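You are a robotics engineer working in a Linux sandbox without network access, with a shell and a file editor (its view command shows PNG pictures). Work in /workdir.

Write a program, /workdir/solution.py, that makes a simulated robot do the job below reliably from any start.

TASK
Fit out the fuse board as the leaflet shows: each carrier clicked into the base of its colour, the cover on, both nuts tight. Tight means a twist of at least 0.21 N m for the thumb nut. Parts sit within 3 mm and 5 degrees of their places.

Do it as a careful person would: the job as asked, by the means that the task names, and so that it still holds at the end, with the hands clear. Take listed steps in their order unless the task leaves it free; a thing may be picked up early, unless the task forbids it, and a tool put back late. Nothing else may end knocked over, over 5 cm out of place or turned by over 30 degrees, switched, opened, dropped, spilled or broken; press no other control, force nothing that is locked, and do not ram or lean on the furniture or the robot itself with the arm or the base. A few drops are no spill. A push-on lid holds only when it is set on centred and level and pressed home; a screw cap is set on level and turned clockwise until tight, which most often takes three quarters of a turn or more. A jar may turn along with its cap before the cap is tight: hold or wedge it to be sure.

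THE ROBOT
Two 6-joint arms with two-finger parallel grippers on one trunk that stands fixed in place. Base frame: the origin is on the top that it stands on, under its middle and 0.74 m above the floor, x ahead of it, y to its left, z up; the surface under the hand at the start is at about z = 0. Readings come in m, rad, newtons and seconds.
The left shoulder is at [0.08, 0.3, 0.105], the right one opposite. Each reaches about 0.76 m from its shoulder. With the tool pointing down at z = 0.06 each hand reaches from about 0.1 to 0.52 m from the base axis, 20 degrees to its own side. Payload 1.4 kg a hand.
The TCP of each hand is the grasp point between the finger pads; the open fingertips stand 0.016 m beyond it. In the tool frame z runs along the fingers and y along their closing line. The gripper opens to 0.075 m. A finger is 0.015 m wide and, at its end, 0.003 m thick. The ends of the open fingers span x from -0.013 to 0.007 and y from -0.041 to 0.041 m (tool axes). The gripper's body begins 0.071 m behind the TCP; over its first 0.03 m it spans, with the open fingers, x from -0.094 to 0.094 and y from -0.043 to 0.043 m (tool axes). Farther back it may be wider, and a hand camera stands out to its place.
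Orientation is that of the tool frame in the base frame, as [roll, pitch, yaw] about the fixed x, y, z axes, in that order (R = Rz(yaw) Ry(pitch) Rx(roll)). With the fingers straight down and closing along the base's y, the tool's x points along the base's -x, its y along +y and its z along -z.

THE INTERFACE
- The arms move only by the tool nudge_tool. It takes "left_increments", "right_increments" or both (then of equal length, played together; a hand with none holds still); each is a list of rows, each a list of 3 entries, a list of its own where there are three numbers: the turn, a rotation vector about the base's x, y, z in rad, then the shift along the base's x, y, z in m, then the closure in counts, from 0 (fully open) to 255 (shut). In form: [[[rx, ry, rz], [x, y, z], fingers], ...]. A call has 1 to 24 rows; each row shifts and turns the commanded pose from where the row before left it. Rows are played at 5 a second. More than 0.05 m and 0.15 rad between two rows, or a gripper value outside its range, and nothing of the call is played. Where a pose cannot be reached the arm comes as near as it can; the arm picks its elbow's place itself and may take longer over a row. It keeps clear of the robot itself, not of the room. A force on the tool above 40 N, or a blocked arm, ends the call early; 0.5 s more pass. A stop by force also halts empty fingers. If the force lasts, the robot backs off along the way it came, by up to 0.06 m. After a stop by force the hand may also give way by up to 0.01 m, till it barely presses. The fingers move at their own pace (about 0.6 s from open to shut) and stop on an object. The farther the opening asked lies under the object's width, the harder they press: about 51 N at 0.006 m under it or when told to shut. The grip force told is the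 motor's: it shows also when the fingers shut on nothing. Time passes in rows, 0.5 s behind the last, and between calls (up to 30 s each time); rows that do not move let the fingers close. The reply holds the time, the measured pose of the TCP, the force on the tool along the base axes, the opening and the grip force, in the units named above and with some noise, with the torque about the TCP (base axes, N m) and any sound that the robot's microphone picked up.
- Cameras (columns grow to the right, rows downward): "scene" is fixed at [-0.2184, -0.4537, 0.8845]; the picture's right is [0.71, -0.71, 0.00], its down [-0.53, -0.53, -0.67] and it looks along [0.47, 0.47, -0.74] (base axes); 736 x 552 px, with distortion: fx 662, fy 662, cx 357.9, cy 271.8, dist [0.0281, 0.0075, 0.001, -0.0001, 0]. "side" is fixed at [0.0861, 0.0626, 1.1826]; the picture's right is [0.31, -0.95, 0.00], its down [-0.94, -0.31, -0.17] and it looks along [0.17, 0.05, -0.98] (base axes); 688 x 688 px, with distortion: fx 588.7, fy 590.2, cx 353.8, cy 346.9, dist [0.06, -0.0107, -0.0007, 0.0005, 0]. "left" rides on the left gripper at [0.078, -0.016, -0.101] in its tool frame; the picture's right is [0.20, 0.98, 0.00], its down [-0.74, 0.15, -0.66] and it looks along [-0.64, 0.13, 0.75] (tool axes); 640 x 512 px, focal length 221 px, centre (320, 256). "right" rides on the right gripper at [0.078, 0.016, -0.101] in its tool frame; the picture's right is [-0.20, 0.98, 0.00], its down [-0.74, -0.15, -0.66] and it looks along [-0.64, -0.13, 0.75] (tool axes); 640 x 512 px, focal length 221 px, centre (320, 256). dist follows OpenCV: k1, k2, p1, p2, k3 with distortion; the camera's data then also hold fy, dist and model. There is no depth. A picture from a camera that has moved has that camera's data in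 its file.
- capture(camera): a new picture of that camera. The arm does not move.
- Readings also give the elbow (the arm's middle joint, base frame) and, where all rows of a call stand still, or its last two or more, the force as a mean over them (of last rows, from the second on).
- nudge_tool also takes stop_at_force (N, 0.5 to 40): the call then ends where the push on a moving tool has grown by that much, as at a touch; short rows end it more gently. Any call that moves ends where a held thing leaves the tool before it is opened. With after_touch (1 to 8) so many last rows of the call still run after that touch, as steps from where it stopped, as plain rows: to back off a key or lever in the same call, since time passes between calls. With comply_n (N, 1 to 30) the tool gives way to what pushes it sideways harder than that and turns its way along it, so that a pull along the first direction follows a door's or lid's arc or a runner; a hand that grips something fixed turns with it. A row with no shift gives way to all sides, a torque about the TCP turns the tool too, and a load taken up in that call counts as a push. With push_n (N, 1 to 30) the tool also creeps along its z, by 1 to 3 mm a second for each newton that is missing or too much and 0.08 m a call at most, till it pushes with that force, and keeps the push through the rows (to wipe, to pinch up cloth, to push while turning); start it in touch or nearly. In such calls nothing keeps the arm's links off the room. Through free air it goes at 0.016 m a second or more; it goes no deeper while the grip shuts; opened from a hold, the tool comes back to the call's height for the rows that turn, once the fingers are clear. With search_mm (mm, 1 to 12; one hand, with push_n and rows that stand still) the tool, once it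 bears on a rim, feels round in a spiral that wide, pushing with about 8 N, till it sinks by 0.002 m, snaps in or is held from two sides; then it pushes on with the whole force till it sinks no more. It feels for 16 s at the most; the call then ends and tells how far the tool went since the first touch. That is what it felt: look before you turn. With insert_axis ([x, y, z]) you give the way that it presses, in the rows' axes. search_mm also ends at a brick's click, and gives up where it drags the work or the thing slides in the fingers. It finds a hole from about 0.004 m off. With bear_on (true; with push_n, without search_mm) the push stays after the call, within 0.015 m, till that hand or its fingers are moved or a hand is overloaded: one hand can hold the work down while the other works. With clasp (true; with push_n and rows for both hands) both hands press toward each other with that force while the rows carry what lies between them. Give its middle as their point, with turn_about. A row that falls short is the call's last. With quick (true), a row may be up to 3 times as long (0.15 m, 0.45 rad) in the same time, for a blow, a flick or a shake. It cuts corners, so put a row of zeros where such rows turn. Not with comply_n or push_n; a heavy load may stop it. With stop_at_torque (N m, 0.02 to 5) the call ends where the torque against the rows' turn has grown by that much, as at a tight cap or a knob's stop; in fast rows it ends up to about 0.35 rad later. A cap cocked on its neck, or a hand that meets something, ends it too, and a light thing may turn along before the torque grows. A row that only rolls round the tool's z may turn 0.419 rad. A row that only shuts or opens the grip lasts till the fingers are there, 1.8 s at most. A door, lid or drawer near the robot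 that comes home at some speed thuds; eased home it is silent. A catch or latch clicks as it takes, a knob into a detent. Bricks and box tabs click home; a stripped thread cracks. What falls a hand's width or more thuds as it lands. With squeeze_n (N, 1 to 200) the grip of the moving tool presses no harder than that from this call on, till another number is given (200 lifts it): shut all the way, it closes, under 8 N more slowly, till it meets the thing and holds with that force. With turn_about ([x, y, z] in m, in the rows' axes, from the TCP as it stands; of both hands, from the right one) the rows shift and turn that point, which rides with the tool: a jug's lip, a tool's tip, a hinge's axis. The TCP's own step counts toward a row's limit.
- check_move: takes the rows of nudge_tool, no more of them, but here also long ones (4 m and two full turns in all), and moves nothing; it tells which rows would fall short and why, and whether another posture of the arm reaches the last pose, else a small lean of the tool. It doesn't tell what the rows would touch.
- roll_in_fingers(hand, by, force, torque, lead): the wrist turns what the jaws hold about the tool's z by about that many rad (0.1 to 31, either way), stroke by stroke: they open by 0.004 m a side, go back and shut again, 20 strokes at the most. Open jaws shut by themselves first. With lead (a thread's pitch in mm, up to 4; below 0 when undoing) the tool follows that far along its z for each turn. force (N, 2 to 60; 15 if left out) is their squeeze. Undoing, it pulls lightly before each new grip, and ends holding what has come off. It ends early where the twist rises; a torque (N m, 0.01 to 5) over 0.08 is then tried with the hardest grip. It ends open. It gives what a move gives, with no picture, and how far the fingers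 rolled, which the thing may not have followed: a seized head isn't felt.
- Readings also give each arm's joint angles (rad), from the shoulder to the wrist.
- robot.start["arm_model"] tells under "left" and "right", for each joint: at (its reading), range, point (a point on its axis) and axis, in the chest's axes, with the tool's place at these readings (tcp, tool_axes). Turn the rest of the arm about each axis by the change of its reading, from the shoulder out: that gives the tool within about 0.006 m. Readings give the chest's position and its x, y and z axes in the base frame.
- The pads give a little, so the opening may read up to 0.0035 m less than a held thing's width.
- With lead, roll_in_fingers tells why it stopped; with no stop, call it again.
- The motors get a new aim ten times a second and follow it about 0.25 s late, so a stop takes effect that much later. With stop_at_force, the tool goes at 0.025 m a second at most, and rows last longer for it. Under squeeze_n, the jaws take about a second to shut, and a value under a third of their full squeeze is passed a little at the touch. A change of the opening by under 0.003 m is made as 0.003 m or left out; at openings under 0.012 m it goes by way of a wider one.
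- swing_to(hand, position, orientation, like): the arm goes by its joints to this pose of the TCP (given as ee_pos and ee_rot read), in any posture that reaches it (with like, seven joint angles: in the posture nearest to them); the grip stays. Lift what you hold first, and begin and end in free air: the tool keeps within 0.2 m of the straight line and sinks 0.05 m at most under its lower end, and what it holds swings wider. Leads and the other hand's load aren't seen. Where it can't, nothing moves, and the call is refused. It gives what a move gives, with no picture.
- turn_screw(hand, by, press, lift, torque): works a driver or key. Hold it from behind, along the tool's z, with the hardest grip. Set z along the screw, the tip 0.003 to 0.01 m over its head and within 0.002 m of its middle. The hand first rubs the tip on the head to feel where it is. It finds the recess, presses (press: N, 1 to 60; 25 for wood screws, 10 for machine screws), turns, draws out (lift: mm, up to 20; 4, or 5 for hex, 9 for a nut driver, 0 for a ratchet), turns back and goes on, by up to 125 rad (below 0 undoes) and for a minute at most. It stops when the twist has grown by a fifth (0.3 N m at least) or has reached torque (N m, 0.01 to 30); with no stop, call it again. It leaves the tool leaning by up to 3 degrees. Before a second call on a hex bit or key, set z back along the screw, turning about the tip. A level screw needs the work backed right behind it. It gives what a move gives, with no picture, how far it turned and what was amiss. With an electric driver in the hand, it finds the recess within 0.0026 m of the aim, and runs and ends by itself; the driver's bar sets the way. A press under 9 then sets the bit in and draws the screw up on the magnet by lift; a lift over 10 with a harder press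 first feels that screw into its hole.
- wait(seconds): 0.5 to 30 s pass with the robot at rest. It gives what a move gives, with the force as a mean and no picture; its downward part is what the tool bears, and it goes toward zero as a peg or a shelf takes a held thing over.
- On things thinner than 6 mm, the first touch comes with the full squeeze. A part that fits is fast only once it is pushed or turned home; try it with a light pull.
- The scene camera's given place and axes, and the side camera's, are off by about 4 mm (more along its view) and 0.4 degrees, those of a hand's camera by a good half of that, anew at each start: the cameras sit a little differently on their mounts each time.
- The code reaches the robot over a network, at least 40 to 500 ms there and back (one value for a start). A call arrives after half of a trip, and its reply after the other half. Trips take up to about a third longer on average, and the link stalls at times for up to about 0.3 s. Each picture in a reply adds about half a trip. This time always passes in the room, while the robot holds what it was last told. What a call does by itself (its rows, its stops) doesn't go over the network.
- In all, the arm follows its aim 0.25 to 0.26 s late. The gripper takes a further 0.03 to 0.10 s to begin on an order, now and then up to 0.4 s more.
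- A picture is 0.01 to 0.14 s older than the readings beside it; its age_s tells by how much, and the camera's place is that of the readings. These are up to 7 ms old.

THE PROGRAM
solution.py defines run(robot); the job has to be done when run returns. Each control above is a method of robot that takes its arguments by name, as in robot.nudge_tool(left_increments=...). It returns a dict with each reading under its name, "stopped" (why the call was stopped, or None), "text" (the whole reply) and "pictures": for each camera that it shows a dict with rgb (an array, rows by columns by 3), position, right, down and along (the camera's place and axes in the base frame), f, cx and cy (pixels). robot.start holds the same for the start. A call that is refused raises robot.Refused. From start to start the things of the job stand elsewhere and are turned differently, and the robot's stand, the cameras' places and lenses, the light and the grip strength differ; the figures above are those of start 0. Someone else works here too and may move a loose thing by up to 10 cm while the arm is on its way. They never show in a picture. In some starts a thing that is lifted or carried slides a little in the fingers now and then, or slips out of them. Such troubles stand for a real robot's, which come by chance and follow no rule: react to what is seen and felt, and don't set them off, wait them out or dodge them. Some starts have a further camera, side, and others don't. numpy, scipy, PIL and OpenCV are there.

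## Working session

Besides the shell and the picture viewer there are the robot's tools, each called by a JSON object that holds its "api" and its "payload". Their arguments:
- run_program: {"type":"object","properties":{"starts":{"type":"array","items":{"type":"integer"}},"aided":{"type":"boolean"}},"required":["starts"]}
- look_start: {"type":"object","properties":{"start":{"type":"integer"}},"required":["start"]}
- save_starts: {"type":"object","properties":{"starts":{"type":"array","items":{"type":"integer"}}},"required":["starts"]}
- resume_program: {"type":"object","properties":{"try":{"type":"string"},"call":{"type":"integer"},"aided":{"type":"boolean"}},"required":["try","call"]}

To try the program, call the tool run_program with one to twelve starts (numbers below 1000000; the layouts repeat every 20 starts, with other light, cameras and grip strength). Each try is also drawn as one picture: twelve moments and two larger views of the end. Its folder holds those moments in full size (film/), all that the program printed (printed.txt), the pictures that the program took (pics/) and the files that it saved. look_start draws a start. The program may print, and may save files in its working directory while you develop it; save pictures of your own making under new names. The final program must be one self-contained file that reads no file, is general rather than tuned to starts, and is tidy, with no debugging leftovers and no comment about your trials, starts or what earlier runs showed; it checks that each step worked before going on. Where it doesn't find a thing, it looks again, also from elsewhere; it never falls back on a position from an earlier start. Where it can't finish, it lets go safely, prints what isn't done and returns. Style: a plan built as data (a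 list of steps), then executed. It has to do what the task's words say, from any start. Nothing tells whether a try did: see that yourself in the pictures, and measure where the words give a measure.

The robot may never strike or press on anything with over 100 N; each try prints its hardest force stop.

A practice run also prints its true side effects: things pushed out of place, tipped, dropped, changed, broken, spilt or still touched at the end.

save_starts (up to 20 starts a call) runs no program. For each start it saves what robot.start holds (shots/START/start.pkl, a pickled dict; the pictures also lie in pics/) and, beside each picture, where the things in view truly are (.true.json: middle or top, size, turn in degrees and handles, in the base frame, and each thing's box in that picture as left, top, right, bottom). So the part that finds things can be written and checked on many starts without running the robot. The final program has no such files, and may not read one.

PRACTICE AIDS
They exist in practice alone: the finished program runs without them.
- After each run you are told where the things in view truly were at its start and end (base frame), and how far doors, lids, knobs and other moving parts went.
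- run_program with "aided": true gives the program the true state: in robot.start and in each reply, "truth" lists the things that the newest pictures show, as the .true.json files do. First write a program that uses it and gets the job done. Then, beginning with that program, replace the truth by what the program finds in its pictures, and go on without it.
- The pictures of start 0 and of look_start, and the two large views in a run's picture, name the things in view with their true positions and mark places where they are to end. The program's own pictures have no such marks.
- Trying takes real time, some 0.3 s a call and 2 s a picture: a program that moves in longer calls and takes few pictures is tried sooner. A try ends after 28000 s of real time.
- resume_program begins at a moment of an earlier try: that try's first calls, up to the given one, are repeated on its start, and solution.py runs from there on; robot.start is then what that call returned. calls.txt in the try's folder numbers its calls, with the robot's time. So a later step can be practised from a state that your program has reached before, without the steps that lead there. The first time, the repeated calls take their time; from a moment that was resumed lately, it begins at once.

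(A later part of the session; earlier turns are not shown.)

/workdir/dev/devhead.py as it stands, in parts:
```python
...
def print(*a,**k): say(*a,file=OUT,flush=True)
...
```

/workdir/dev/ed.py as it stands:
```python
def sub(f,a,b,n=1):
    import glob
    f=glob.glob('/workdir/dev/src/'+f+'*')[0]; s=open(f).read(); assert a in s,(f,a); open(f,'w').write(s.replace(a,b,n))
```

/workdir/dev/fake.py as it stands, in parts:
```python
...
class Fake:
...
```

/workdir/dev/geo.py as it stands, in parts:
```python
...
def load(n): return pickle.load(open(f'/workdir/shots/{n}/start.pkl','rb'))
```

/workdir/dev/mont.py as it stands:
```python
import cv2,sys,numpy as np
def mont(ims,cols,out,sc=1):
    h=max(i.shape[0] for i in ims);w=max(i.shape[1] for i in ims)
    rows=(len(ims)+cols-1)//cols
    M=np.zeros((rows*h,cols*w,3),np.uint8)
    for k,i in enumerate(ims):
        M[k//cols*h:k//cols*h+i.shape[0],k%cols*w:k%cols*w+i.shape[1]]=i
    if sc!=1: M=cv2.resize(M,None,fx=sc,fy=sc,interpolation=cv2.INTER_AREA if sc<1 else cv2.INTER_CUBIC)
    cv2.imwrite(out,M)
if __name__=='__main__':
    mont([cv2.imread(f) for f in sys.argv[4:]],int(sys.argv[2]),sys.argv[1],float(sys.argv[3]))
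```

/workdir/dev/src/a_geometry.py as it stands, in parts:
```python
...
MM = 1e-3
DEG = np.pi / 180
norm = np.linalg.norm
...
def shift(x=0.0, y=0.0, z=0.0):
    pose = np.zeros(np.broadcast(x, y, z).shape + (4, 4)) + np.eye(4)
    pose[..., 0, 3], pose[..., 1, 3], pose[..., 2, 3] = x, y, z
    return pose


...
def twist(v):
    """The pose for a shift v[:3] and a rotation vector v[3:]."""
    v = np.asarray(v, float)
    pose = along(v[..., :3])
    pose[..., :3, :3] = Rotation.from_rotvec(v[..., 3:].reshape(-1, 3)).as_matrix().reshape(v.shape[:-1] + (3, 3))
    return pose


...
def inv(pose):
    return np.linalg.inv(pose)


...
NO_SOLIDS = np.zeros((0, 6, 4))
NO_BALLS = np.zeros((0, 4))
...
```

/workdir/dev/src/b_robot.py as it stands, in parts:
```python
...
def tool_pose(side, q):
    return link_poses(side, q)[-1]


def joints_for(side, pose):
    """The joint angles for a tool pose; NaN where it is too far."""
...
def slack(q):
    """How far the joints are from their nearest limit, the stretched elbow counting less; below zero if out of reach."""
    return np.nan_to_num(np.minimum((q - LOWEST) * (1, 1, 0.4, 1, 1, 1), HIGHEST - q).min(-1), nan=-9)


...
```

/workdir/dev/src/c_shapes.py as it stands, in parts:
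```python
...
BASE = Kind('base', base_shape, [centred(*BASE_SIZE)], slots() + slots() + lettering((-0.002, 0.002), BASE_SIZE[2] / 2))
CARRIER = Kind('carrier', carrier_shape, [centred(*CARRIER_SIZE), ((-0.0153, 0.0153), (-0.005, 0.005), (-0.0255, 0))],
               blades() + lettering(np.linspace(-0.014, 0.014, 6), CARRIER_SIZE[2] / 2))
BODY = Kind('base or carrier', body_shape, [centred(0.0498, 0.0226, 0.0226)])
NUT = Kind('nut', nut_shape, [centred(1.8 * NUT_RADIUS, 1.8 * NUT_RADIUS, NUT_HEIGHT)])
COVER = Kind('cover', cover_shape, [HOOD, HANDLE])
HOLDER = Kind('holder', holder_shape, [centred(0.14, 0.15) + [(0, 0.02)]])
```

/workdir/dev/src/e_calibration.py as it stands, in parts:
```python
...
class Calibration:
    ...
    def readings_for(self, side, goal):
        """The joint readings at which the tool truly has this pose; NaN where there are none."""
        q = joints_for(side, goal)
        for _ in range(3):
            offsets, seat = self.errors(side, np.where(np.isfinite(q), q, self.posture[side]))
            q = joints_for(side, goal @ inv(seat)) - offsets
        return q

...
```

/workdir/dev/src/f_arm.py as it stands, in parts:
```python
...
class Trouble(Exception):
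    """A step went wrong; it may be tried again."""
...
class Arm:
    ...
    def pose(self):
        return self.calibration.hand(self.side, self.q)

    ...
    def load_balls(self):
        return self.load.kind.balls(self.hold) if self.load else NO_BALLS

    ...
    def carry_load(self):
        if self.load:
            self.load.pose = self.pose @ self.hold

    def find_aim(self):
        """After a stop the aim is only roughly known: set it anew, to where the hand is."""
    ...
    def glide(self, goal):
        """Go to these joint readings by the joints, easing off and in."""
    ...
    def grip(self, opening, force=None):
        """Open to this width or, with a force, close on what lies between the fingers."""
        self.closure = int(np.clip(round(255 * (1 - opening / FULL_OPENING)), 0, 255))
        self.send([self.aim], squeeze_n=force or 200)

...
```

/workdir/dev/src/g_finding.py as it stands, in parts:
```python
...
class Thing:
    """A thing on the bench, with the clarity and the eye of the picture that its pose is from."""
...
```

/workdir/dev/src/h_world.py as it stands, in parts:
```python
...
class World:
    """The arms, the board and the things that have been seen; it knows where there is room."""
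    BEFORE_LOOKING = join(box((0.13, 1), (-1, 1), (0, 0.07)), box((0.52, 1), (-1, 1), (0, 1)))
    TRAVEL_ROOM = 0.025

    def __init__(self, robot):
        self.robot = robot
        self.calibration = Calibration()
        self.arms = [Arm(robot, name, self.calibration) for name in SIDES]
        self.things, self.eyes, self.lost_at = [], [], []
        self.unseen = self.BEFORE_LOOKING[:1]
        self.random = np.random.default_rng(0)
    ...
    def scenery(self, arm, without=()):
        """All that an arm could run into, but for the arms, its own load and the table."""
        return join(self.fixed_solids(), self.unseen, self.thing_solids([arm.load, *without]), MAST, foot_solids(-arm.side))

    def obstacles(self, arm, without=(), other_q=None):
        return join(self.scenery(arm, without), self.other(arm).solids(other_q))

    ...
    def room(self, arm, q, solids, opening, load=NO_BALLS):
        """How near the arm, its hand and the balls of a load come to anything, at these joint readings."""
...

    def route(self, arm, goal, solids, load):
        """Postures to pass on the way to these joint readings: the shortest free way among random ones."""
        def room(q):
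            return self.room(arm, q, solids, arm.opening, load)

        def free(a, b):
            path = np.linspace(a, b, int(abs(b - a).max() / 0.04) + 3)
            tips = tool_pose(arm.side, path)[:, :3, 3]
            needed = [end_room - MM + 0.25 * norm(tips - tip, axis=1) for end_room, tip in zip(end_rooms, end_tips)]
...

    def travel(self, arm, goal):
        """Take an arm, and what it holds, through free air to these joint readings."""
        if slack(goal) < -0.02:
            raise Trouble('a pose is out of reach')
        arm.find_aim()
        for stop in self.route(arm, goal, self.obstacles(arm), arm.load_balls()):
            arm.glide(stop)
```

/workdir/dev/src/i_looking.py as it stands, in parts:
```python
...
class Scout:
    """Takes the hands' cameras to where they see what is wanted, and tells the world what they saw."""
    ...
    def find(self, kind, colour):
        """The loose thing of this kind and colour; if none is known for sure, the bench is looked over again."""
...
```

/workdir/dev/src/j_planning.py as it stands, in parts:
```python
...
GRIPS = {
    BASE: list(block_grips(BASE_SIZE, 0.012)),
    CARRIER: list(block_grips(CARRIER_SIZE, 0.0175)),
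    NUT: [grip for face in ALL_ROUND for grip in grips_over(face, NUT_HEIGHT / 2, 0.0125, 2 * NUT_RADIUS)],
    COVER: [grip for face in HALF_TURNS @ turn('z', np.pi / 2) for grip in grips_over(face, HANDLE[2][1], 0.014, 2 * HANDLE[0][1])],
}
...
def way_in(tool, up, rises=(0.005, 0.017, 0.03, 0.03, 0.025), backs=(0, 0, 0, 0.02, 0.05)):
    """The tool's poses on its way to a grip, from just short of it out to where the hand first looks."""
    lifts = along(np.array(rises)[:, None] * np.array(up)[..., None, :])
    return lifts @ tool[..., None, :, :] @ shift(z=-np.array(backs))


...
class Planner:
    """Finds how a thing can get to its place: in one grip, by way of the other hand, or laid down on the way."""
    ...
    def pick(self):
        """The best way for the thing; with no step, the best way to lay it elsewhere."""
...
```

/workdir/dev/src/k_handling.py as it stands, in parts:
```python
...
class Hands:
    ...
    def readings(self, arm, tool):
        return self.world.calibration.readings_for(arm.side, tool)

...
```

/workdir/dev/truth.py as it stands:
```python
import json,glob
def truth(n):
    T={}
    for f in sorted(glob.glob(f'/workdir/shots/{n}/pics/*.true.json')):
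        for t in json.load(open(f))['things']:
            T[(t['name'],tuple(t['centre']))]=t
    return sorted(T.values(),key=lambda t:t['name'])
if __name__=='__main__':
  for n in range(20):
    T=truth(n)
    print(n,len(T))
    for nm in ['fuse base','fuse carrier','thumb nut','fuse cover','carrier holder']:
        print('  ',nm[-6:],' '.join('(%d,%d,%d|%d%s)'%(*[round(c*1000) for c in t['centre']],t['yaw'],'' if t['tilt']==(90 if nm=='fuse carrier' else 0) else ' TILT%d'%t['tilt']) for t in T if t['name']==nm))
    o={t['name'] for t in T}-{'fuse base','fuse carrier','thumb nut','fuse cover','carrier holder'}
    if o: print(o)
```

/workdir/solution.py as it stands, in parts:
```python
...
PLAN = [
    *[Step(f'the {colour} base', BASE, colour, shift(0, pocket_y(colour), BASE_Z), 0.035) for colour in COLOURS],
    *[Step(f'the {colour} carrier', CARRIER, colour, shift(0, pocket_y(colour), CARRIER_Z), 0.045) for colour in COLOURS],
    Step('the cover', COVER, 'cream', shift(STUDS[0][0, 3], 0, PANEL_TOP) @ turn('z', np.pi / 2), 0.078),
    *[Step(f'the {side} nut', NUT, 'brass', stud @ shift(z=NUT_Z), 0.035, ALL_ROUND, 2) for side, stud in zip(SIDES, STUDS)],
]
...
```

```bash
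cd /workdir/dev && cat src/d_vision.py src/e_calibration.py src/g_finding.py; tail -30 ../runs/021_start0/out.txt; cat fake.py lg.py
```

```text
# ---------------------------------------------------------------------------- pictures

def camera_pose(picture):
    pose = shift(*picture['position'])
    u, _, vt = np.linalg.svd(np.array([picture['right'], picture['down'], picture['along']]).T)
    pose[:3, :3] = u @ vt
    return pose


def sample(image, pixels):
    """The image's values at these pixels (an array of any shape), zero outside it."""
    flat = pixels.reshape(-1, 2).astype(np.float32)
    padded = np.resize(flat, (len(flat) // 1024 + 1, 1024, 2))
    values = cv2.remap(image, padded, None, cv2.INTER_LINEAR)
    return values.reshape((-1,) + image.shape[2:])[:len(flat)].reshape(pixels.shape[:-1] + image.shape[2:])


class View:
    """A picture, the pose of its camera, and what stands in the camera's way (in the camera's frame)."""

    def __init__(self, picture, pose, own_solids=NO_SOLIDS):
        self.picture, self.pose, self.own_solids = picture, pose, own_solids
        self.focal = np.array([picture['f'], picture.get('fy', picture['f'])], float)
        self.centre = np.array([picture['cx'], picture['cy']]) - 0.5
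        self.size = np.array(np.shape(picture['rgb'])[1::-1])

    def rgb(self):
        rgb = np.asarray(self.picture['rgb'], np.float32)
        if self.picture.get('dist') is None:
            return rgb
        matrix = np.diag([*self.focal, 1.0])
        matrix[:2, 2] = self.centre
        return cv2.undistort(rgb, matrix, np.array(self.picture['dist'], float))

    def project(self, points):
        """Pixels for points of the camera's frame."""
        return points[..., :2] / np.maximum(points[..., 2:], 1e-4) * self.focal + self.centre

    def pixels(self, points):
        return self.project(put(inv(self.pose), points))

    def rays(self, pixels):
        plane = (pixels - self.centre) / self.focal
        return np.concatenate([plane, np.ones_like(plane[..., :1])], -1) @ self.pose[:3, :3].T

    def on_level(self, pixels, z):
        rays, eye = self.rays(pixels), self.pose[:3, 3]
        return eye + rays * (z - eye[2]) / np.minimum(rays[..., 2:], -1e-6)

    def shows(self, points, solids=NO_SOLIDS):
        """Which of these points lie in the picture with nothing in front of them."""
        local = put(inv(self.pose), points)
        pixels = self.project(local)
        shown = (local[:, 2] > 0.02) & (pixels > 4).all(1) & (pixels < self.size - 5).all(1)
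        shown[shown] = ~hidden(np.zeros(3), local[shown], join(self.own_solids, moved(inv(self.pose), solids)))
        return shown

    def edge_map(self):
        """How clearly an edge runs through each pixel, and which way: gx gx, gx gy, gy gy."""
        smooth = cv2.GaussianBlur(np.log(self.rgb + 25), (0, 0), 1.2)
        gx, gy = cv2.Sobel(smooth, -1, 1, 0) / 8, cv2.Sobel(smooth, -1, 0, 1) / 8
        tensor = np.stack([(gx * gx).sum(2), (gx * gy).sum(2), (gy * gy).sum(2)], -1)
        return tensor / (tensor[..., :1] + tensor[..., 2:] + 0.003)

    def colour_maps(self):
        """For each colour, how surely each pixel has it; the table's wood is the reference for the lighting."""
        rgb = cv2.GaussianBlur(self.rgb, (0, 0), 0.7) / 255
        hsv = cv2.cvtColor(rgb, cv2.COLOR_RGB2HSV)
        hue, saturation, value = (hsv[..., 0] + 60) % 360 - 60, hsv[..., 1], hsv[..., 2]
        wood = (abs(hue - 30) < 12) & (abs(saturation - 0.53) < 0.22) & (value > 0.3)
        wood_hue, wood_saturation, _ = np.median(np.r_[hsv[wood][::4], [(30, 0.53, 0)] * 500], axis=0)
        golden = hue - wood_hue + 35 * (saturation - wood_saturation)
        chroma = saturation * value
        coloured = ramp(chroma, 0.04, 0.08)
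        least = rgb.min(2)
        usual = [cv2.resize(cv2.medianBlur(np.uint8(255 * image[::4, ::4]), 25), tuple(self.size)) / np.float32(255)
                 for image in (least, value)]
        return {
            'cream': ramp(least - usual[0], 0.08, 0.22) * ramp(saturation, 0.5, 0.4),
            'dark': ramp(value / (usual[1] + 0.01), 0.7, 0.45),
            'red': ramp(hue + 22 - 28 * saturation, 9, 4) * ramp(hue, -35, -25) * ramp(chroma, 0.13, 0.2),
            'yellow': ramp(golden, 8, 13) * ramp(hue, 75, 66) * ramp(saturation, 0.2, 0.3) * coloured,
            'brass': ramp(golden, 4, 9) * ramp(hue, 75, 66) * ramp(saturation, 0.2, 0.3) * coloured,
            'green': ramp(hue, 62, 75) * ramp(hue, 185, 170) * ramp(saturation, 0.15, 0.25) * ramp(chroma, 0.03, 0.06),
            'blue': ramp(hue, 190, 200) * ramp(hue, 265, 250) * ramp(saturation, 0.3, 0.42) * coloured,
            'white': ramp(saturation, wood_saturation * 0.62, wood_saturation * 0.42) * ramp(value, 0.3, 0.45),
            'black': ramp(value, 0.42, 0.32) * ramp(rgb[..., 0] - rgb[..., 2], 0.08, 0.04) * ramp(chroma, 0.13, 0.08),
        }

    def nearest_edges(self, pixels, normals, reach):
        """For each pixel, how far along its normal the best edge lies, and how strong that is."""
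        steps = np.arange(-reach - 1.5, reach + 1.6, 0.5)
        line = pixels[:, None] + normals[:, None] * steps[:, None]
        sideways = (normals[:, ::-1] * (1, -1))[:, None]
        profile = sum(sample(self.rgb, line + k * sideways) for k in (-1, 0, 1)) / 3
        strength, sharpness = (norm(values[:, 4:] - values[:, :-4], axis=2) + norm(values[:, 3:-1] - values[:, 1:-3], axis=2)
                               for values in (profile, profile ** 2))
        strength /= profile.mean((1, 2))[:, None] + 50
        steps, rows = steps[3:-3], np.arange(len(pixels))
        peaks = strength[:, 1:-1] * (strength[:, 1:-1] >= np.maximum(strength[:, :-2], strength[:, 2:]))
        best = ((np.minimum(peaks, 1) + 0.05 * peaks) * np.exp(-0.8 * (steps / reach) ** 2)).argmax(1)
        # Bright sides bleed into dark ones; in squared values, which go as the light, they do not.
        exact = (sharpness[:, 1:-1] * (abs(steps - steps[best, None]) < 0.6)).argmax(1)
        before, middle, after = (sharpness[rows, exact + k] for k in range(3))
        curve = np.minimum(before - 2 * middle + after, -1e-6)
        return steps[exact] + np.clip(0.25 * (before - after) / curve, -0.4, 0.4), peaks[rows, best]


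@dataclass
class Trace:
    """Points along the edges of a shape that a view shows."""
    points: np.ndarray
    pixels: np.ndarray
    normals: np.ndarray
    edge: np.ndarray
    slopes: np.ndarray


def trace(view, shape, pose, solids, step=3.0):
    """Slopes tell how many pixels each point moves across its edge for a twist of the shape."""
    local = inv(view.pose) @ pose
    start, end, face, other = np.swapaxes(shape.edges, 0, 1)
    toward = inv(local)[:3, 3] - (start + end) / 2
    distance = norm(toward, axis=1)
    facing, facing_too = ((toward * normal).sum(1) > 0.03 * distance for normal in (face, other))
    rounded = ((face * other).sum(1) > 0.8) & (face[:, 2] == 0) & (other[:, 2] == 0)
    visible = np.where(rounded, facing != facing_too, facing | facing_too)
    length = norm(np.cross(end - start, toward), axis=1) / distance ** 2 * view.focal[0]
    counts = np.where(visible, np.clip(length / step, length > 1.5, 100), 0).astype(int)
    edge = np.repeat(np.arange(len(counts)), counts)
    share = (np.arange(len(edge)) - np.repeat(counts.cumsum() - counts, counts) + 1) / (counts[edge] + 1)
    points = start[edge] + (end - start)[edge] * share[:, None]
    shown = view.shows(put(pose, points), join(solids, moved(pose, grown(shape.solids, -0.7 * MM))))
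    points, edge = points[shown], edge[shown]
    seen = put(local, points)
    pixels = view.project(seen)
    along = view.project(put(local, points + (end - start)[edge] * 1e-3)) - pixels
    normals = along[:, ::-1] * (-1, 1) / (norm(along, axis=1, keepdims=True) + 1e-12)
    across = normals * view.focal / seen[:, 2:]
    push = np.c_[across, -(across * seen[:, :2]).sum(1) / seen[:, 2]] @ local[:3, :3]
    return Trace(points, pixels, normals, edge, np.c_[push, np.cross(points, push)])


@dataclass
class Fit:
    """A pose found in a picture; weight and pull are the normal equations of its edges, for a twist of it."""
    pose: np.ndarray
    support: float = 0.0
    count: int = 0
    colour: float = 0.0
    weight: np.ndarray = None
    pull: np.ndarray = None


def shown_spots(view, shape, pose, solids):
    """The shape's spots that the view shows, weighted so that the right colour on all of them scores 1."""
    if shape.colour is None:
        return np.zeros((0, 3)), np.zeros(0)
    spots = shape.spots[view.shows(put(pose, shape.spots[:, :3]), solids)]
    return spots[:, :3], spots[:, 3] / np.where(spots[:, 3] > 0, (spots[:, 3] > 0).sum(), (spots[:, 3] < 0).sum())


def rough_fit(view, shape, pose, doubt, solids):
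    """The twist, in standard deviations, that lays the shape best on the picture: a narrowing random search."""
    edges = trace(view, shape, pose, solids, step=5.0)
    spots, weights = shown_spots(view, shape, pose, solids)
    middle, scatter = np.zeros(doubt.shape[1]), np.eye(doubt.shape[1])
    if len(edges.points) < 8:
        return middle
    nx, ny = edges.normals.T
    match = np.c_[nx * nx - 0.35, 2 * nx * ny, ny * ny - 0.35] / len(nx)
    random, best = np.random.default_rng(0), middle
    for _ in range(10):
        unsure = np.median(norm(edges.slopes @ doubt @ scatter, axis=1))
        if unsure < 0.7:
            break
        blur = np.clip(0.4 * unsure, 0.5, 5)
        tries = middle + 1.2 * random.normal(size=(int(np.clip(250 * unsure, 400, 1500)), len(middle))) @ scatter.T
        tries[0] = best
        poses = inv(view.pose) @ pose @ twist(tries @ doubt.T)
        on_edges = sample(cv2.GaussianBlur(view.edge_map, (0, 0), blur), view.project(put(poses, edges.points)))
        rating = 2 * np.einsum('tpk,pk->t', on_edges, match) - 0.002 * (tries ** 2).sum(1)
        if len(spots):
            colour = cv2.GaussianBlur(view.colour_maps[shape.colour], (0, 0), blur)
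            rating += sample(colour, view.project(put(poses, spots))) @ weights
        leaders = tries[np.argsort(-rating)[:len(tries) // 25]]
        best, middle = leaders[0], leaders.mean(0)
        scatter = np.linalg.cholesky(0.85 * np.atleast_2d(np.cov(leaders.T)) + 0.1 * scatter @ scatter.T)
    return best


def fit(view, shape, pose, doubt, solids=NO_SOLIDS, search=True):
    """Lay a shape's edges on those of a picture, starting from a pose that is only this unsure."""
    amount = rough_fit(view, shape, pose, doubt, solids) if search else np.zeros(doubt.shape[1])
    for reach in (3.5, 2.5, 2.0, 1.5):
        found = pose @ twist(doubt @ amount)
        edges = trace(view, shape, found, solids)
        if len(edges.points) < 8:
            return Fit(pose)
        offsets, strength = view.nearest_edges(edges.pixels, edges.normals, reach)
        trust = np.clip(strength / 0.3, 0, 1) ** 2 / 0.3 ** 2 / np.maximum(1, np.bincount(edges.edge)[edges.edge] / 5)
        slopes, step = edges.slopes @ doubt, np.zeros(len(amount))
        for _ in range(4):
            weights = trust / (1 + ((offsets - slopes @ step) / (0.35 * reach)) ** 2) ** 1.5
            step = np.linalg.solve((slopes.T * weights) @ slopes + np.eye(len(step)),
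                                   (slopes.T * weights) @ offsets - amount)
        amount = amount + step
    left = offsets - slopes @ step
    support = np.mean(np.clip(strength / 0.25, 0, 1) * np.exp(-(left / 1.0) ** 2))
    weighted = edges.slopes.T * weights
    found = pose @ twist(doubt @ amount)
    spots, shares = shown_spots(view, shape, found, solids)
    colour = sample(view.colour_maps[shape.colour], view.pixels(put(found, spots))) @ shares if len(spots) else 0.0
    return Fit(found, support, len(left), colour, weighted @ edges.slopes, weighted @ left)


# ---------------------------------------------------------------------------- where the hands truly are

class Calibration:
    """A Kalman filter on the board's place and on how far each hand lies from its readings.

    The board is the landmark. An arm has lasting errors (joint zeros, sag under its weight, the tool's
    seat) and passing ones (joints, tool) that fade as it moves on.
    """
    ARM = np.r_[[1.4 * DEG] * 6, [0.15 * DEG] * 4, [2.5 * MM] * 3, [0.5 * DEG] * 3,
                [0.2 * DEG] * 6, [0.6 * MM] * 3, [0.1 * DEG] * 3]
    PASSING = np.arange(len(ARM)) >= 16
    FADING_TRAVEL = 0.8
    NUDGE = 1e-6

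    def __init__(self):
        self.board_guess = None
        self.prior = np.r_[25 * MM, 25 * MM, 3 * DEG, self.ARM, self.ARM]
        self.state = np.zeros(len(self.prior))
        self.covariance = np.diag(self.prior ** 2)
        self.rows = {side: 3 + k * len(self.ARM) + np.arange(len(self.ARM)) for k, side in enumerate((1, -1))}
        self.posture = {1: np.zeros(6), -1: np.zeros(6)}

    def board(self, state=None):
        x, y, yaw = (self.state if state is None else state)[..., :3].T
        return self.board_guess @ shift(x, y) @ turn('z', yaw)

    def fading(self, side, q):
        travel = norm(q - self.posture[side], axis=-1, keepdims=True)
        return np.where(self.PASSING, np.exp(-travel / self.FADING_TRAVEL), 1)

    def errors(self, side, q, state=None):
        """What the true joint angles have beyond these readings, and the tool's pose on its seat."""
        errors = (self.state if state is None else state)[..., self.rows[side]] * self.fading(side, q)
        zeros, sag, seat, joints, tool = np.split(errors, (6, 10, 16, 22), -1)
        bent = (sag + 0.12 * DEG) @ np.eye(6)[1:5] * (weight_torques(side, q) - (0, 6, 5, 0, 0, 0))
        return zeros + bent + joints, twist(seat + tool)

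    def hand(self, side, q, state=None):
        """The true pose of the tool at these joint readings."""
        offsets, seat = self.errors(side, q, state)
        return tool_pose(side, q + offsets) @ seat

    def readings_for(self, side, goal):
        """The joint readings at which the tool truly has this pose; NaN where there are none."""
        q = joints_for(side, goal)
        for _ in range(3):
            offsets, seat = self.errors(side, np.where(np.isfinite(q), q, self.posture[side]))
            q = joints_for(side, goal @ inv(seat)) - offsets
        return q

    def arrive(self, side, q):
        kept = np.ones(len(self.state))
        kept[self.rows[side]] = self.fading(side, q)
        self.state = self.state * kept
        self.covariance = self.covariance * np.outer(kept, kept) + np.diag(self.prior ** 2 * (1 - kept ** 2))
        self.posture[side] = q

    def nudged(self):
        """The state with each entry in turn a little greater, for finding slopes."""
        return self.state + self.NUDGE * np.eye(len(self.state))

    def correct(self, slopes, weight, pull):
        """Take in a measurement that has these slopes, given as its normal equations."""
        gain = self.covariance @ slopes.T @ inv(np.eye(len(pull)) + weight @ slopes @ self.covariance @ slopes.T)
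        self.state = self.state + gain @ pull
        self.covariance = self.covariance - gain @ weight @ slopes @ self.covariance
        self.covariance = (self.covariance + self.covariance.T) / 2

    def learn_level(self, side, q, point):
        """A point that was seen here may lie on the bench; if that is likely, correct the filter by it."""
        seen, noise = put(inv(self.hand(side, q)), point), 2 * MM
        slopes = (put(self.hand(side, q, self.nudged()), seen)[None, :, 2] - point[2]) / self.NUDGE
        if point[2] ** 2 < 2.5 ** 2 * (slopes @ self.covariance @ slopes.T + noise ** 2):
            self.correct(slopes, np.eye(1) / noise ** 2, -point[2:] / noise ** 2)

    def learn(self, side, q, view, shape, solids):
        """Find the board in a hand's picture and correct the filter; tells whether it was found."""
        self.arrive(side, q)
        board, hand = self.board(), self.hand(side, q)
        mount = inv(hand) @ view.pose
        slopes = untwist(inv(board) @ hand @ inv(self.hand(side, q, self.nudged())) @ self.board(self.nudged())).T / self.NUDGE
        expected = slopes @ self.covariance @ slopes.T
        for widened in (1.5, 1.0, 2.5):
            found = fit(view, shape, board, widened * np.linalg.cholesky(expected), solids)
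            if found.count < 150:
                return False
            if found.support > 0.68:
                break
        else:
            return False
        self.correct(slopes, found.weight, found.weight @ untwist(inv(board) @ found.pose) + found.pull)
        view.pose = self.hand(side, q) @ mount
        return True



# ---------------------------------------------------------------------------- finding things

def grid(xs, ys, step):
    x, y = np.meshgrid(np.arange(*xs, step), np.arange(*ys, step))
    return np.c_[x.ravel(), y.ravel(), np.zeros(x.size)]


def likely_poses(view, shape, places, turns, solids, apart, count):
    """The poses that lay the shape's spots best on its colour: its coloured middle over one of the
    places, turned in one of these ways. They come with their ratings, the best first."""
    spots = shape.spots[np.random.default_rng(0).permutation(len(shape.spots))[:120]]
    inside = spots[:, 3] > 0
    weights = np.where(inside, 1 / inside.sum(), -1 / max((~inside).sum(), 1))
    middles = put(turns, shape.middle)
    colour = cv2.GaussianBlur(view.colour_maps[shape.colour], (0, 0), 1.0)
    raised = places + (0, 0, middles[:, 2].mean())
    coloured = sample(cv2.dilate(colour, None), view.pixels(raised)) > 0.5
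    places = places[coloured][view.shows(raised[coloured], solids)]
    if not len(places):
        return []
    poses = shift(*(places[:, None] - middles * (1, 1, 0)).T) @ turns[:, None]
    ratings = np.array([sample(colour, view.project(put(inv(view.pose) @ row, spots[:, :3]))) @ weights for row in poses])
    best_turn, best = ratings.argmax(0), ratings.max(0)
    found = []
    while len(found) < count and best.max() > 0.25:
        k = best.argmax()
        found.append((best[k], poses[best_turn[k], k]))
        best[norm(places - places[k], axis=1) < apart] = 0
    return found


def find_board(view, solids):
    """The board's likeliest fit in a picture, wherever it stands before the robot."""
    turns = turn('z', np.arange(-45, 46, 3) * DEG)
    guesses = likely_poses(view, BOARD, grid((0.2, 0.7), (-0.5, 0.5), 0.008), turns, solids, 0.03, 6)
    fits = [fit(view, BOARD, pose, spread(10, (2, 2, 3)), solids) for _, pose in guesses]
    return max(fits, key=lambda found: found.support * min(found.count, 200) * found.colour, default=Fit(np.eye(4)))


QUARTER_TURNS = turn('x', np.arange(4) * 90 * DEG)


def mark_votes(view, pose, solids):
    """How well a picture bears out that a block is a base or a carrier, at each quarter turn about its length."""
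    votes = np.zeros((2, 4))
    for (row, kind), quarters in itertools.product(enumerate((BASE, CARRIER)), range(4)):
        shape = kind.shape(None)
        found = fit(view, shape, pose @ QUARTER_TURNS[quarters], spread(1.5, 1.5), solids, search=False)
        marks = trace(view, replace(kind.marks, solids=shape.solids), found.pose, solids)
        if len(marks.points):
            offsets, strength = view.nearest_edges(marks.pixels, marks.normals, 1.5)
            votes[row, quarters] = (np.clip(strength / 0.18, 0, 1) * np.exp(-offsets ** 2) - 0.35).sum()
    return votes


@dataclass(eq=False)
class Thing:
    """A thing on the bench, with the clarity and the eye of the picture that its pose is from."""
    kind: Kind
    colour: str
    pose: np.ndarray
    clarity: float = 0.0
    eye: np.ndarray = None
    votes: np.ndarray = field(default_factory=lambda: np.zeros((2, 4)))
    taken_for: Kind = None
    loose: bool = True

    def __str__(self):
        return f'{self.colour} {self.kind.name}' if self.is_block else self.kind.name

    @property
    def is_block(self):
        return self.colour in COLOURS

    @property
    def shape(self):
        return self.kind.shape(self.colour)

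    @property
    def solids(self):
        return moved(self.pose, self.kind.solids)

    @property
    def middle(self):
        return put(self.pose, self.shape.middle)

    @property
    def foot(self):
        """The point under its origin at the level of its lowest face."""
        return self.pose[:3, 3] + (0, 0, (self.kind.points @ self.pose[2, :3].round()).min())

    def clarity_in(self, view, solids):
        shown = view.shows(put(self.pose, self.shape.coloured), solids).mean()
        return shown ** 3 * 0.2 / max(norm(self.middle - view.pose[:3, 3]), 0.2)

    def fit_in(self, view, solids, across_mm, up_mm, tilt_deg, turn_deg, shape=None):
        doubt = spread((across_mm, across_mm, up_mm), (tilt_deg, tilt_deg, 0.01 if self.kind is NUT else turn_deg))
        return fit(view, shape or self.shape, self.pose, respread(doubt, shift(*-self.pose[:3, 3]) @ self.pose), solids)

    def chances(self):
        """For a block, its votes with what is usual: a base mostly stands and a carrier mostly lies."""
        ups = (self.pose @ QUARTER_TURNS)[:, 2, 2]
        return self.votes + 4 * np.array([ups > 0.7, abs(ups) < 0.7])

    def lead_as(self, kind):
        as_base, as_carrier = self.chances().max(1)
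        return (as_base - as_carrier) * {BASE: 1, CARRIER: -1}.get(kind, 0)

    @property
    def lead(self):
        return np.diff(np.sort(self.chances().ravel()))[-1] if self.is_block else np.inf

    def decide(self):
        chances = self.chances() + 1000 * np.array([[self.taken_for is BASE], [self.taken_for is CARRIER]])
        row, quarters = np.unravel_index(chances.argmax(), (2, 4))
        self.kind, self.pose = (BASE, CARRIER)[row], self.pose @ QUARTER_TURNS[quarters]
        self.votes = np.roll(self.votes, -quarters, 1)

    def seen_at(self, pose, view, solids):
        """Take in a sighting: its pose unless a clearer one is known, and what it tells of a block's kind."""
        if self.is_block:
            alike = pose @ np.r_[QUARTER_TURNS, turn('z', np.pi) @ QUARTER_TURNS]
            pose = alike[gap(self.pose, alike)[1].argmin()]
        clarity = replace(self, pose=pose).clarity_in(view, solids)
        if clarity > 0.8 * self.clarity or norm(pose[:3, 3] - self.pose[:3, 3]) > 0.015 / clarity:
            self.pose, self.clarity, self.eye = pose, clarity, view.pose[:3, 3]
        if self.is_block and self.lead < 25:
            self.votes = self.votes + mark_votes(view, pose, solids)
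            self.decide()


def convincing(found, kind, by_colour=True):
    """Whether a fit is good enough; off the bench, shade and glare may take the colour from a thing."""
    least = {NUT: (0.5, 18, 0.4), COVER: (0.62, 120, 0.78), HOLDER: (0.7, 100, 0.5)}.get(kind, (0.58, 25, 0.5))
    return np.greater((found.support, found.count, found.colour if by_colour else 1), least).all()


def sightings(view, wanted, places, solids):
    """The things of these kinds and colours that a picture shows, resting on these places."""
    found, things, eye = [], [], view.pose[:3, 3]
    for kind, colour in wanted:
        rest = shift(z=-kind.points[:, 2].min())
        turns = rest[None] if kind is NUT else turn('z', np.arange(0, 180, 10) * DEG) @ rest
        for rating, pose in likely_poses(view, kind.shape(colour), places, turns, solids, 0.025, 4):
            thing = Thing(kind, colour, pose)
            if rating > 0.38 and thing.clarity_in(view, solids) > 0.25:
                laid = thing.fit_in(view, solids, 4, 1.8, 0.7, 6)
                if convincing(laid, kind):
                    found.append((laid.support + 0.5 * laid.colour, replace(thing, pose=laid.pose)))
    for _, thing in sorted(found, key=lambda sighting: -sighting[0]):
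        behind = eye + 1.2 * (thing.middle - eye)
        if not hidden(eye, behind[None], grown(join(*[other.solids for other in things]), 0.003))[0]:
            things.append(thing)
    return things
== the yellow carrier t=596 call 419
  meas 423#1 bf1 91/91/91 hold [-0.59 -0.18  1.12  0.25 -0.91 -0.02] w20.9 rel [  0.3  20.9 108.1] rrier [0.484, 0.071, 0.101] y-90.0 t0
  meas 425#2 bf1 89/89/89 hold [-0.72 -0.13  1.32 -0.14 -0.95 -0.04] w20.9 rel [ 0.  18.8 88.8] rrier [0.483, 0.07, 0.082] y-90.0 t8
  offs 0.3 6.0 0.2
  offs 0.3 6.0 0.2
   [428 616s] heard: snap
  loca 432#3 bf1 s0.89 c1.00 n102 [0.4887 0.0759 0.0694] rrier [0.483, 0.069, 0.062] y-91.0 t0
  offs 0.6 1.9 0.9
== the green carrier t=619 call 432
  pick green carrier [0.196 0.118 0.005] le12:0.57 HandOver
  loca 436#4 bf1 s0.62 c0.92 n110 [0.1936 0.1144 0.0113] rrier [0.184, 0.104, 0.011] y55.0 t90
  loca 439#5 bf1 s0.74 c0.94 n139 [0.194  0.1149 0.0126] rrier [0.184, 0.104, 0.011] y55.0 t90
  meas 445#6 bf0 56/61/79 hold [-4.48 -0.22 -0.03 -0.26 14.87  0.4 ] w47.1 rel [-296.4   61.9   42.7] rrier [0.183, 0.105, 0.041] y107.0 t90
  meas 448#7 bf1 81/81/82 hold [-4.42 -0.26 -0.08 -0.48 14.81  0.32] w47.1 rel [-276.7 -174.4  121.1] rrier [0.213, -0.127, 0.117] y65.0 t77
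!!the green carrier: there is no free way
line 2086, in attempt <line 2098, in fit <line 2185, in fetch <line 1776, in fetch <line 1873, in hand_over <line 1323, in travel <line 1316, in route <
  meas 454#8 bf1 82/82/82 hold [-4.41 -0.26 -0.06 -0.45 14.86  0.33] w47.1 rel [-277.4 -176.7  123.1] rrier [0.212, -0.129, 0.119] y66.0 t77
!!the green carrier: there is no free way
line 2086, in attempt <line 2098, in fit <line 2185, in fetch <line 1767, in fetch <line 1791, in go_on <line 1873, in hand_over <line 1323, in travel <line 1316, in route <
# kinematic dry-run robot: no pictures of its own (returns the start's), for checking code paths
class Fake:
    class Refused(Exception): pass
    def __init__(s,n):
        s.start=pickle.load(open(f'../shots/{n}/start.pkl','rb')); s.start['truth']=TR.truth(n); s.T={h:read_pose(s.start,h) for h in SIDES}; s.w={h:.075 for h in SIDES}; s.t=0; s.path=[]
    def reply(s):
        r=dict(s.start,t=s.t,text='',stopped=None,pictures={})
        for h in SIDES: r[h+'_ee_pos']=s.T[h][:3,3].copy(); r[h+'_ee_rot']=Rotation.from_matrix(s.T[h][:3,:3]).as_euler('xyz'); r[h+'_width']=s.w[h]
        return r
    def swing_to(s,**k): return s.reply()
    def wait(s,**k): return s.reply()
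    def capture(s,camera): return dict(pictures={camera:s.start['pictures'][camera]},text='')
    def nudge_tool(s,**k):
        for h in SIDES:
            for r,d,c in k.get(h+'_increments',[]):
                T=s.T[h].copy(); T[:3,:3]=Rotation.from_rotvec(r).as_matrix()@T[:3,:3]; T[:3,3]+=d; s.T[h]=T; s.w[h]=.0752*(1-c/255); s.t+=.2; s.path.append((h,T))
        s.t+=.8; return s.reply()
exec(open('lib.py').read())
def show(d,a,b,h):
    log=pickle.load(open(f'../runs/{d}/log.pkl','rb')); ref=None
    for i,(nm,k,r) in enumerate(log):
        if a<=i<=b and 't' in r and h+'_ee_pos' in r:
            T=read_pose(r,h); ref=T if ref is None else ref; rows=k.get(h+'_increments')
            print(i,nm[:5],'%.1f'%r['t'],'cmd',(np.sum([x[1] for x in rows],0)*1e3).round(1) if rows else '', {x:y for x,y in k.items() if 'incr' not in x and nm=='nudge_tool'},'d',((T[:3,3]-ref[:3,3])*1e3).round(1),(Rotation.from_matrix(T[:3,:3]@ref[:3,:3].T).as_rotvec()/DEG).round(1),'F',np.round(r[h+'_contact_force'],0),'w%.1f'%(r[h+'_width']*1e3),r['stopped'] or '')
if sys.argv[0]=='lg.py': show(sys.argv[1],int(sys.argv[2]),int(sys.argv[3]),sys.argv[4])
```

```bash
cd /workdir/dev && cat lib.py t_p.py; ls ../runs | tail -5; ls ../runs/021_start0 ../runs/021_start0/pics
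```

```text
import glob,pickle,time,sys,os
for _f in sorted(glob.glob('/workdir/dev/src/*.py')): exec(compile(open(_f).read(),_f,'exec'))
from mont import mont
import truth as TR
np.set_printoptions(precision=4,suppress=True,linewidth=170)
def read_pose(r,h):
    T=shift(*r[h+'_ee_pos']); T[:3,:3]=Rotation.from_euler('xyz',r[h+'_ee_rot']).as_matrix(); return T
def tw(v): return np.r_[v[:3]*1e3,np.degrees(v[3:])].round(2)
def overlay(view,items,sc=2,crop=None,gamma=1,solids=None):
    im=cv2.resize((255*(np.clip(view.rgb[...,::-1],0,255)/255)**gamma).astype(np.uint8),None,fx=sc,fy=sc,interpolation=cv2.INTER_CUBIC)
    for shape,pose,col in items:
        t=trace(view,shape,pose,NO_SOLIDS if solids is None else solids,step=3/sc*1.5)
        for p in t.pixels: cv2.circle(im,tuple(np.round(((p+.5)*sc-.5)*16).astype(int)),10,col,-1,cv2.LINE_AA,4)
    if crop is not None:
        c,r=crop; c=np.clip(np.round(np.array(c)*sc).astype(int),0,None); r=(np.broadcast_to(r,2)*sc).astype(int); im=np.pad(im,((r[1],r[1]),(r[0],r[0]),(0,0)))[c[1]:c[1]+2*r[1],c[0]:c[0]+2*r[0]]
    return im
exec(open('data.py').read()); exec(open('fake.py').read())
def truth_world(n):
    W=World(Fake(n)); W.calibration.board_guess=board_of(n)
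    for a in W.arms: a.q=a.parked
    T=TR.truth(n); cols=json.load(open('cols.json'))[str(n)]
    for t,c in zip(T,cols):
        k={'base':BASE,'carrier':CARRIER,'nut':NUT,'cover':COVER,'holder':HOLDER}[t['name'].split()[-1]]
        P=part_pose(t) if k in(BASE,CARRIER,NUT) else shift(*t['centre'][:2])@turn('z',t['yaw']*DEG)
        W.things.append(Thing(k,{NUT:'brass',COVER:'cream',HOLDER:'dark'}.get(k,c),P,1.,np.ones(3)))
    return W
import json
def dsc(p): return '%s%s%d:%.2f'%(p.arm.name[0],'s' if p.grip.final else 'e' if p.grip.width>.04 else 'x',round(p.grip.pitch/DEG),p.ease) if p.arm else 'NONE'
if sys.argv[0]=='t_p.py':
  for n in map(int,sys.argv[1:]):
    W=truth_world(n); out=[]; t0=time.time()
    for st in PLAN:
        c=[t for t in W.things if t.loose and t.kind is st.kind and t.colour==st.colour]
        if not c: out.append('??'); continue
        t=c[0]; s=''
        for k in range(3):
            p=Planner(W,t,st).pick(); s+=dsc(p)
            if isinstance(p.then,HandOver): s+='>'+dsc(p.then.pick)+'@%d'%(p.then.pose[2,3]*100)
            if not isinstance(p.then,PutDown): break
            t.pose=p.then.pose; s+='_'
        if not p.arm: s+=str(t.pose[:2,3].round(2))
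        out.append(s); t.pose=st.places(W)[0]; t.loose=False
    print(n,'%.0fs'%(time.time()-t0),' '.join(out),flush=True)
017_start0
018_start0
019_start0
020_start0
021_start0
../runs/021_start0:
calls.txt
ck_419.pkl
ck_432.pkl
film
film.png
log.pkl
out.txt
pics
printed.txt
solution.py

../runs/021_start0/pics:
472_left.json
472_left.png
476_left.json
476_left.png
478_left.json
478_left.png
485_left.json
485_left.png
490_left.json
490_left.png
493_left.json
493_left.png
499_left.json
499_left.png
502_left.json
502_left.png
508_left.json
508_left.png
```

```bash
cd /workdir/dev && cat > off.py <<'E'
# offline world from a checkpoint
exec(open('lib.py').read())
KINDS={k.name:k for k in (BASE,CARRIER,BODY,NUT,COVER,HOLDER)}
def ck_world(path,n=0):
    st=pickle.load(open('../runs/'+path,'rb')); F=Fake(n); W=World(F); C=W.calibration; C.board_guess,C.state,C.covariance,C.posture=st['cal']; W.unseen=NO_SOLIDS
    W.things=[Thing(**{**t,'kind':KINDS[t['kind']],'taken_for':KINDS.get(t['taken_for'])}) for t in st['things']]
    for a,d in zip(W.arms,st['arms']):
        vars(a).update(d)
        if d['load'] is not None: a.load=W.things[d['load']]; a.held_by=GRIPS[a.load.kind][d['held_by']]
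    return W
def setw(a,w): a.reply={**a.reply,a.name+'_width':w}
E
cat > t_r.py <<'E'
exec(open('off.py').read())
W=ck_world('021_start0/ck_432.pkl'); L,R=W.arms
st=PLAN[9]; t=Scout(W).find(CARRIER,'green'); p=Planner(W,t,st).pick(); ho=p.then
print(p.ease,ho.pick.ease,ho.pose[:3,3],ho.pick.grip.pitch/DEG)
L.load=t; L.held_by=p.grip; L.hold=twist(np.r_[np.array([-4.4,-.26,0])*MM,0,14.8*DEG,0])@inv(p.grip.tool); setw(L,.047); setw(R,ho.pick.opening)
for hold in (inv(p.grip.tool),L.hold):
  L.hold=hold; L.q=W.calibration.readings_for(1,ho.pose@inv(L.hold)); L.carry_load()
  g=ho.pick.grip; q=W.calibration.readings_for(-1,t.pose@way_in(g.tool,g.up)); print(q/DEG,R.q/DEG,slack(q))
  print(W.room(R,q,W.obstacles(R),R.opening),W.room(R,q,W.scenery(R),R.opening),W.room(R,q,NO_SOLIDS,R.opening))
  try: print(W.route(R,q[-1],W.obstacles(R),NO_BALLS))
  except Trouble as e: print(e)
E
python t_r.py
```

```text
Traceback (most recent call last):
  File "/workdir/dev/t_r.py", line 2, in <module>
    W=ck_world('021_start0/ck_432.pkl'); L,R=W.arms
  File "<string>", line 5, in ck_world
NameError: name 'Fake' is not defined. Did you mean: 'False'?
```

```bash
cd /workdir/dev && sed -i "s/^exec(open('lib.py').read())/exec(open('t_p.py').read())/" off.py && python t_r.py
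```

```text
0.5656516733919537 0.7052061774964293 [ 0.2151 -0.125   0.125 ] 36.0
[[ 93.136  -36.0318 148.7307  44.3683  50.5796 -59.2926]
 [ 97.4822 -33.5032 146.52    49.3105  52.2445 -52.6899]
 [101.9625 -30.4387 143.9977  54.6958  53.5498 -45.3931]
 [108.1104 -28.5161 140.0813  65.4425  54.5772 -34.7718]
 [115.974  -25.8041 135.1317  79.2524  54.4988 -20.8198]] [ -9.8772 -23.3106 105.8064  75.1018   0.0254   0.1392] [0.4582 0.4967 0.5408 0.3928 0.1518]
[0.006  0.0111 0.0125 0.0202 0.0131] [0.0111 0.0111 0.0125 0.0226 0.0131] [0.0415 0.0368 0.03   0.0226 0.0131]
there is no free way
[[ 93.136  -36.0318 148.7307  44.3683  50.5796 -59.2926]
 [ 97.4822 -33.5032 146.52    49.3105  52.2445 -52.6899]
 [101.9625 -30.4387 143.9977  54.6958  53.5498 -45.3931]
 [108.1104 -28.5161 140.0813  65.4425  54.5772 -34.7718]
 [115.974  -25.8041 135.1317  79.2524  54.4988 -20.8198]] [ -9.8772 -23.3106 105.8064  75.1018   0.0254   0.1392] [0.4582 0.4967 0.5408 0.3928 0.1518]
[-0.0091 -0.0092 -0.0098 -0.0022 -0.0002] [0.0111 0.0111 0.0125 0.0226 0.0131] [0.0415 0.0368 0.03   0.0226 0.0131]
there is no free way
```

```bash
cd /workdir/dev && cat > e4.py <<'E'
from ed import sub
s=open('src/h_world.py').read()
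a=s.index('    def route(self'); b=s.index('    def travel(self')
s=s[:a]+'''    def route(self, arm, goal, solids, wanted_room):
        """Postures to pass on the way to these joint readings: the shortest free way among random ones, if any."""
        def room(q):
            return self.room(arm, q, solids, arm.opening, arm.load_balls())

        def free(a, b):
            path = np.linspace(a, b, int(abs(b - a).max() / 0.04) + 3)
            tips = tool_pose(arm.side, path)[:, :3, 3]
            needed = [end_room - MM + 10 * wanted_room * norm(tips - tip, axis=1) for end_room, tip in zip(end_rooms, end_tips)]
            return (room(path) >= np.minimum(np.minimum(*needed), wanted_room)).all()

        ends = np.array([arm.q, goal])
        end_rooms, end_tips = room(ends), tool_pose(arm.side, ends)[:, :3, 3]
        if free(*ends):
            return [goal]
        rises = shift(z=np.array([[0.025], [0.05], [0.08], [0.12]]))
        raised = joints_for(arm.side, rises @ tool_pose(arm.side, np.linspace(*ends, 4))).reshape(-1, 6)
        scattered = self.random.uniform(ends.min(0), ends.max(0), (80, 6)) + self.random.normal(0, 0.25, (80, 6))
        scattered[::2, 1:4] = self.random.normal((-0.1, 1.6, 1.1), 0.25, (40, 3))
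        stops = np.r_[raised, scattered, self.random.normal(ends, 0.2, (30, 2, 6)).reshape(-1, 6)]
        stops = stops[slack(stops) > 0.03]
        stops = np.r_[ends, stops[room(stops) > 0.6 * wanted_room]]
        places = np.c_[stops, 8 * tool_pose(arm.side, stops)[:, :3, 3]]
        cost, checked = norm(places[:, None] - places, axis=2) + 0.5, set()
        for _ in range(300):
            way, before = [0], dijkstra(cost, indices=1, return_predecessors=True)[1]
            while way[-1] != 1 and before[way[-1]] >= 0:
                way.append(before[way[-1]])
            if way[-1] != 1:
                break
            for leg in zip(way, way[1:]):
                if leg not in checked and not free(*stops[list(leg)]):
                    cost[leg] = cost[leg[::-1]] = np.inf
                    break
                checked.add(leg)
            else:
                return list(stops[way[1:]])
        return []

    def travel(self, arm, goal):
        """Take an arm, and what it holds, through free air to these joint readings."""
        if slack(goal) < -0.02:
            raise Trouble('a pose is out of reach')
        arm.find_aim()
        routes = (self.route(arm, goal, self.obstacles(arm), room) for room in self.TRAVEL_ROOMS)
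        stops = next(filter(None, routes), None)
        if not stops:
            raise Trouble('there is no free way')
        for stop in stops:
            arm.glide(stop)
'''
s=s.replace("TRAVEL_ROOM = 0.025","TRAVEL_ROOMS = 0.025, 0.016, 0.01")
open('src/h_world.py','w').write(s)
E
python e4.py; sed -i 's/try: print(W.route(R,q\[-1\],W.obstacles(R),NO_BALLS))/try: t0=time.time(); print([(len(W.route(R,q[-1],W.obstacles(R),r)),round(time.time()-t0,1)) for r in W.TRAVEL_ROOMS])/' t_r.py; python t_r.py | grep '^\[('
```

```text
[(0, 13.6), (3, 29.2), (2, 30.4)]
[(0, 12.7), (0, 26.2), (0, 42.9)]
```

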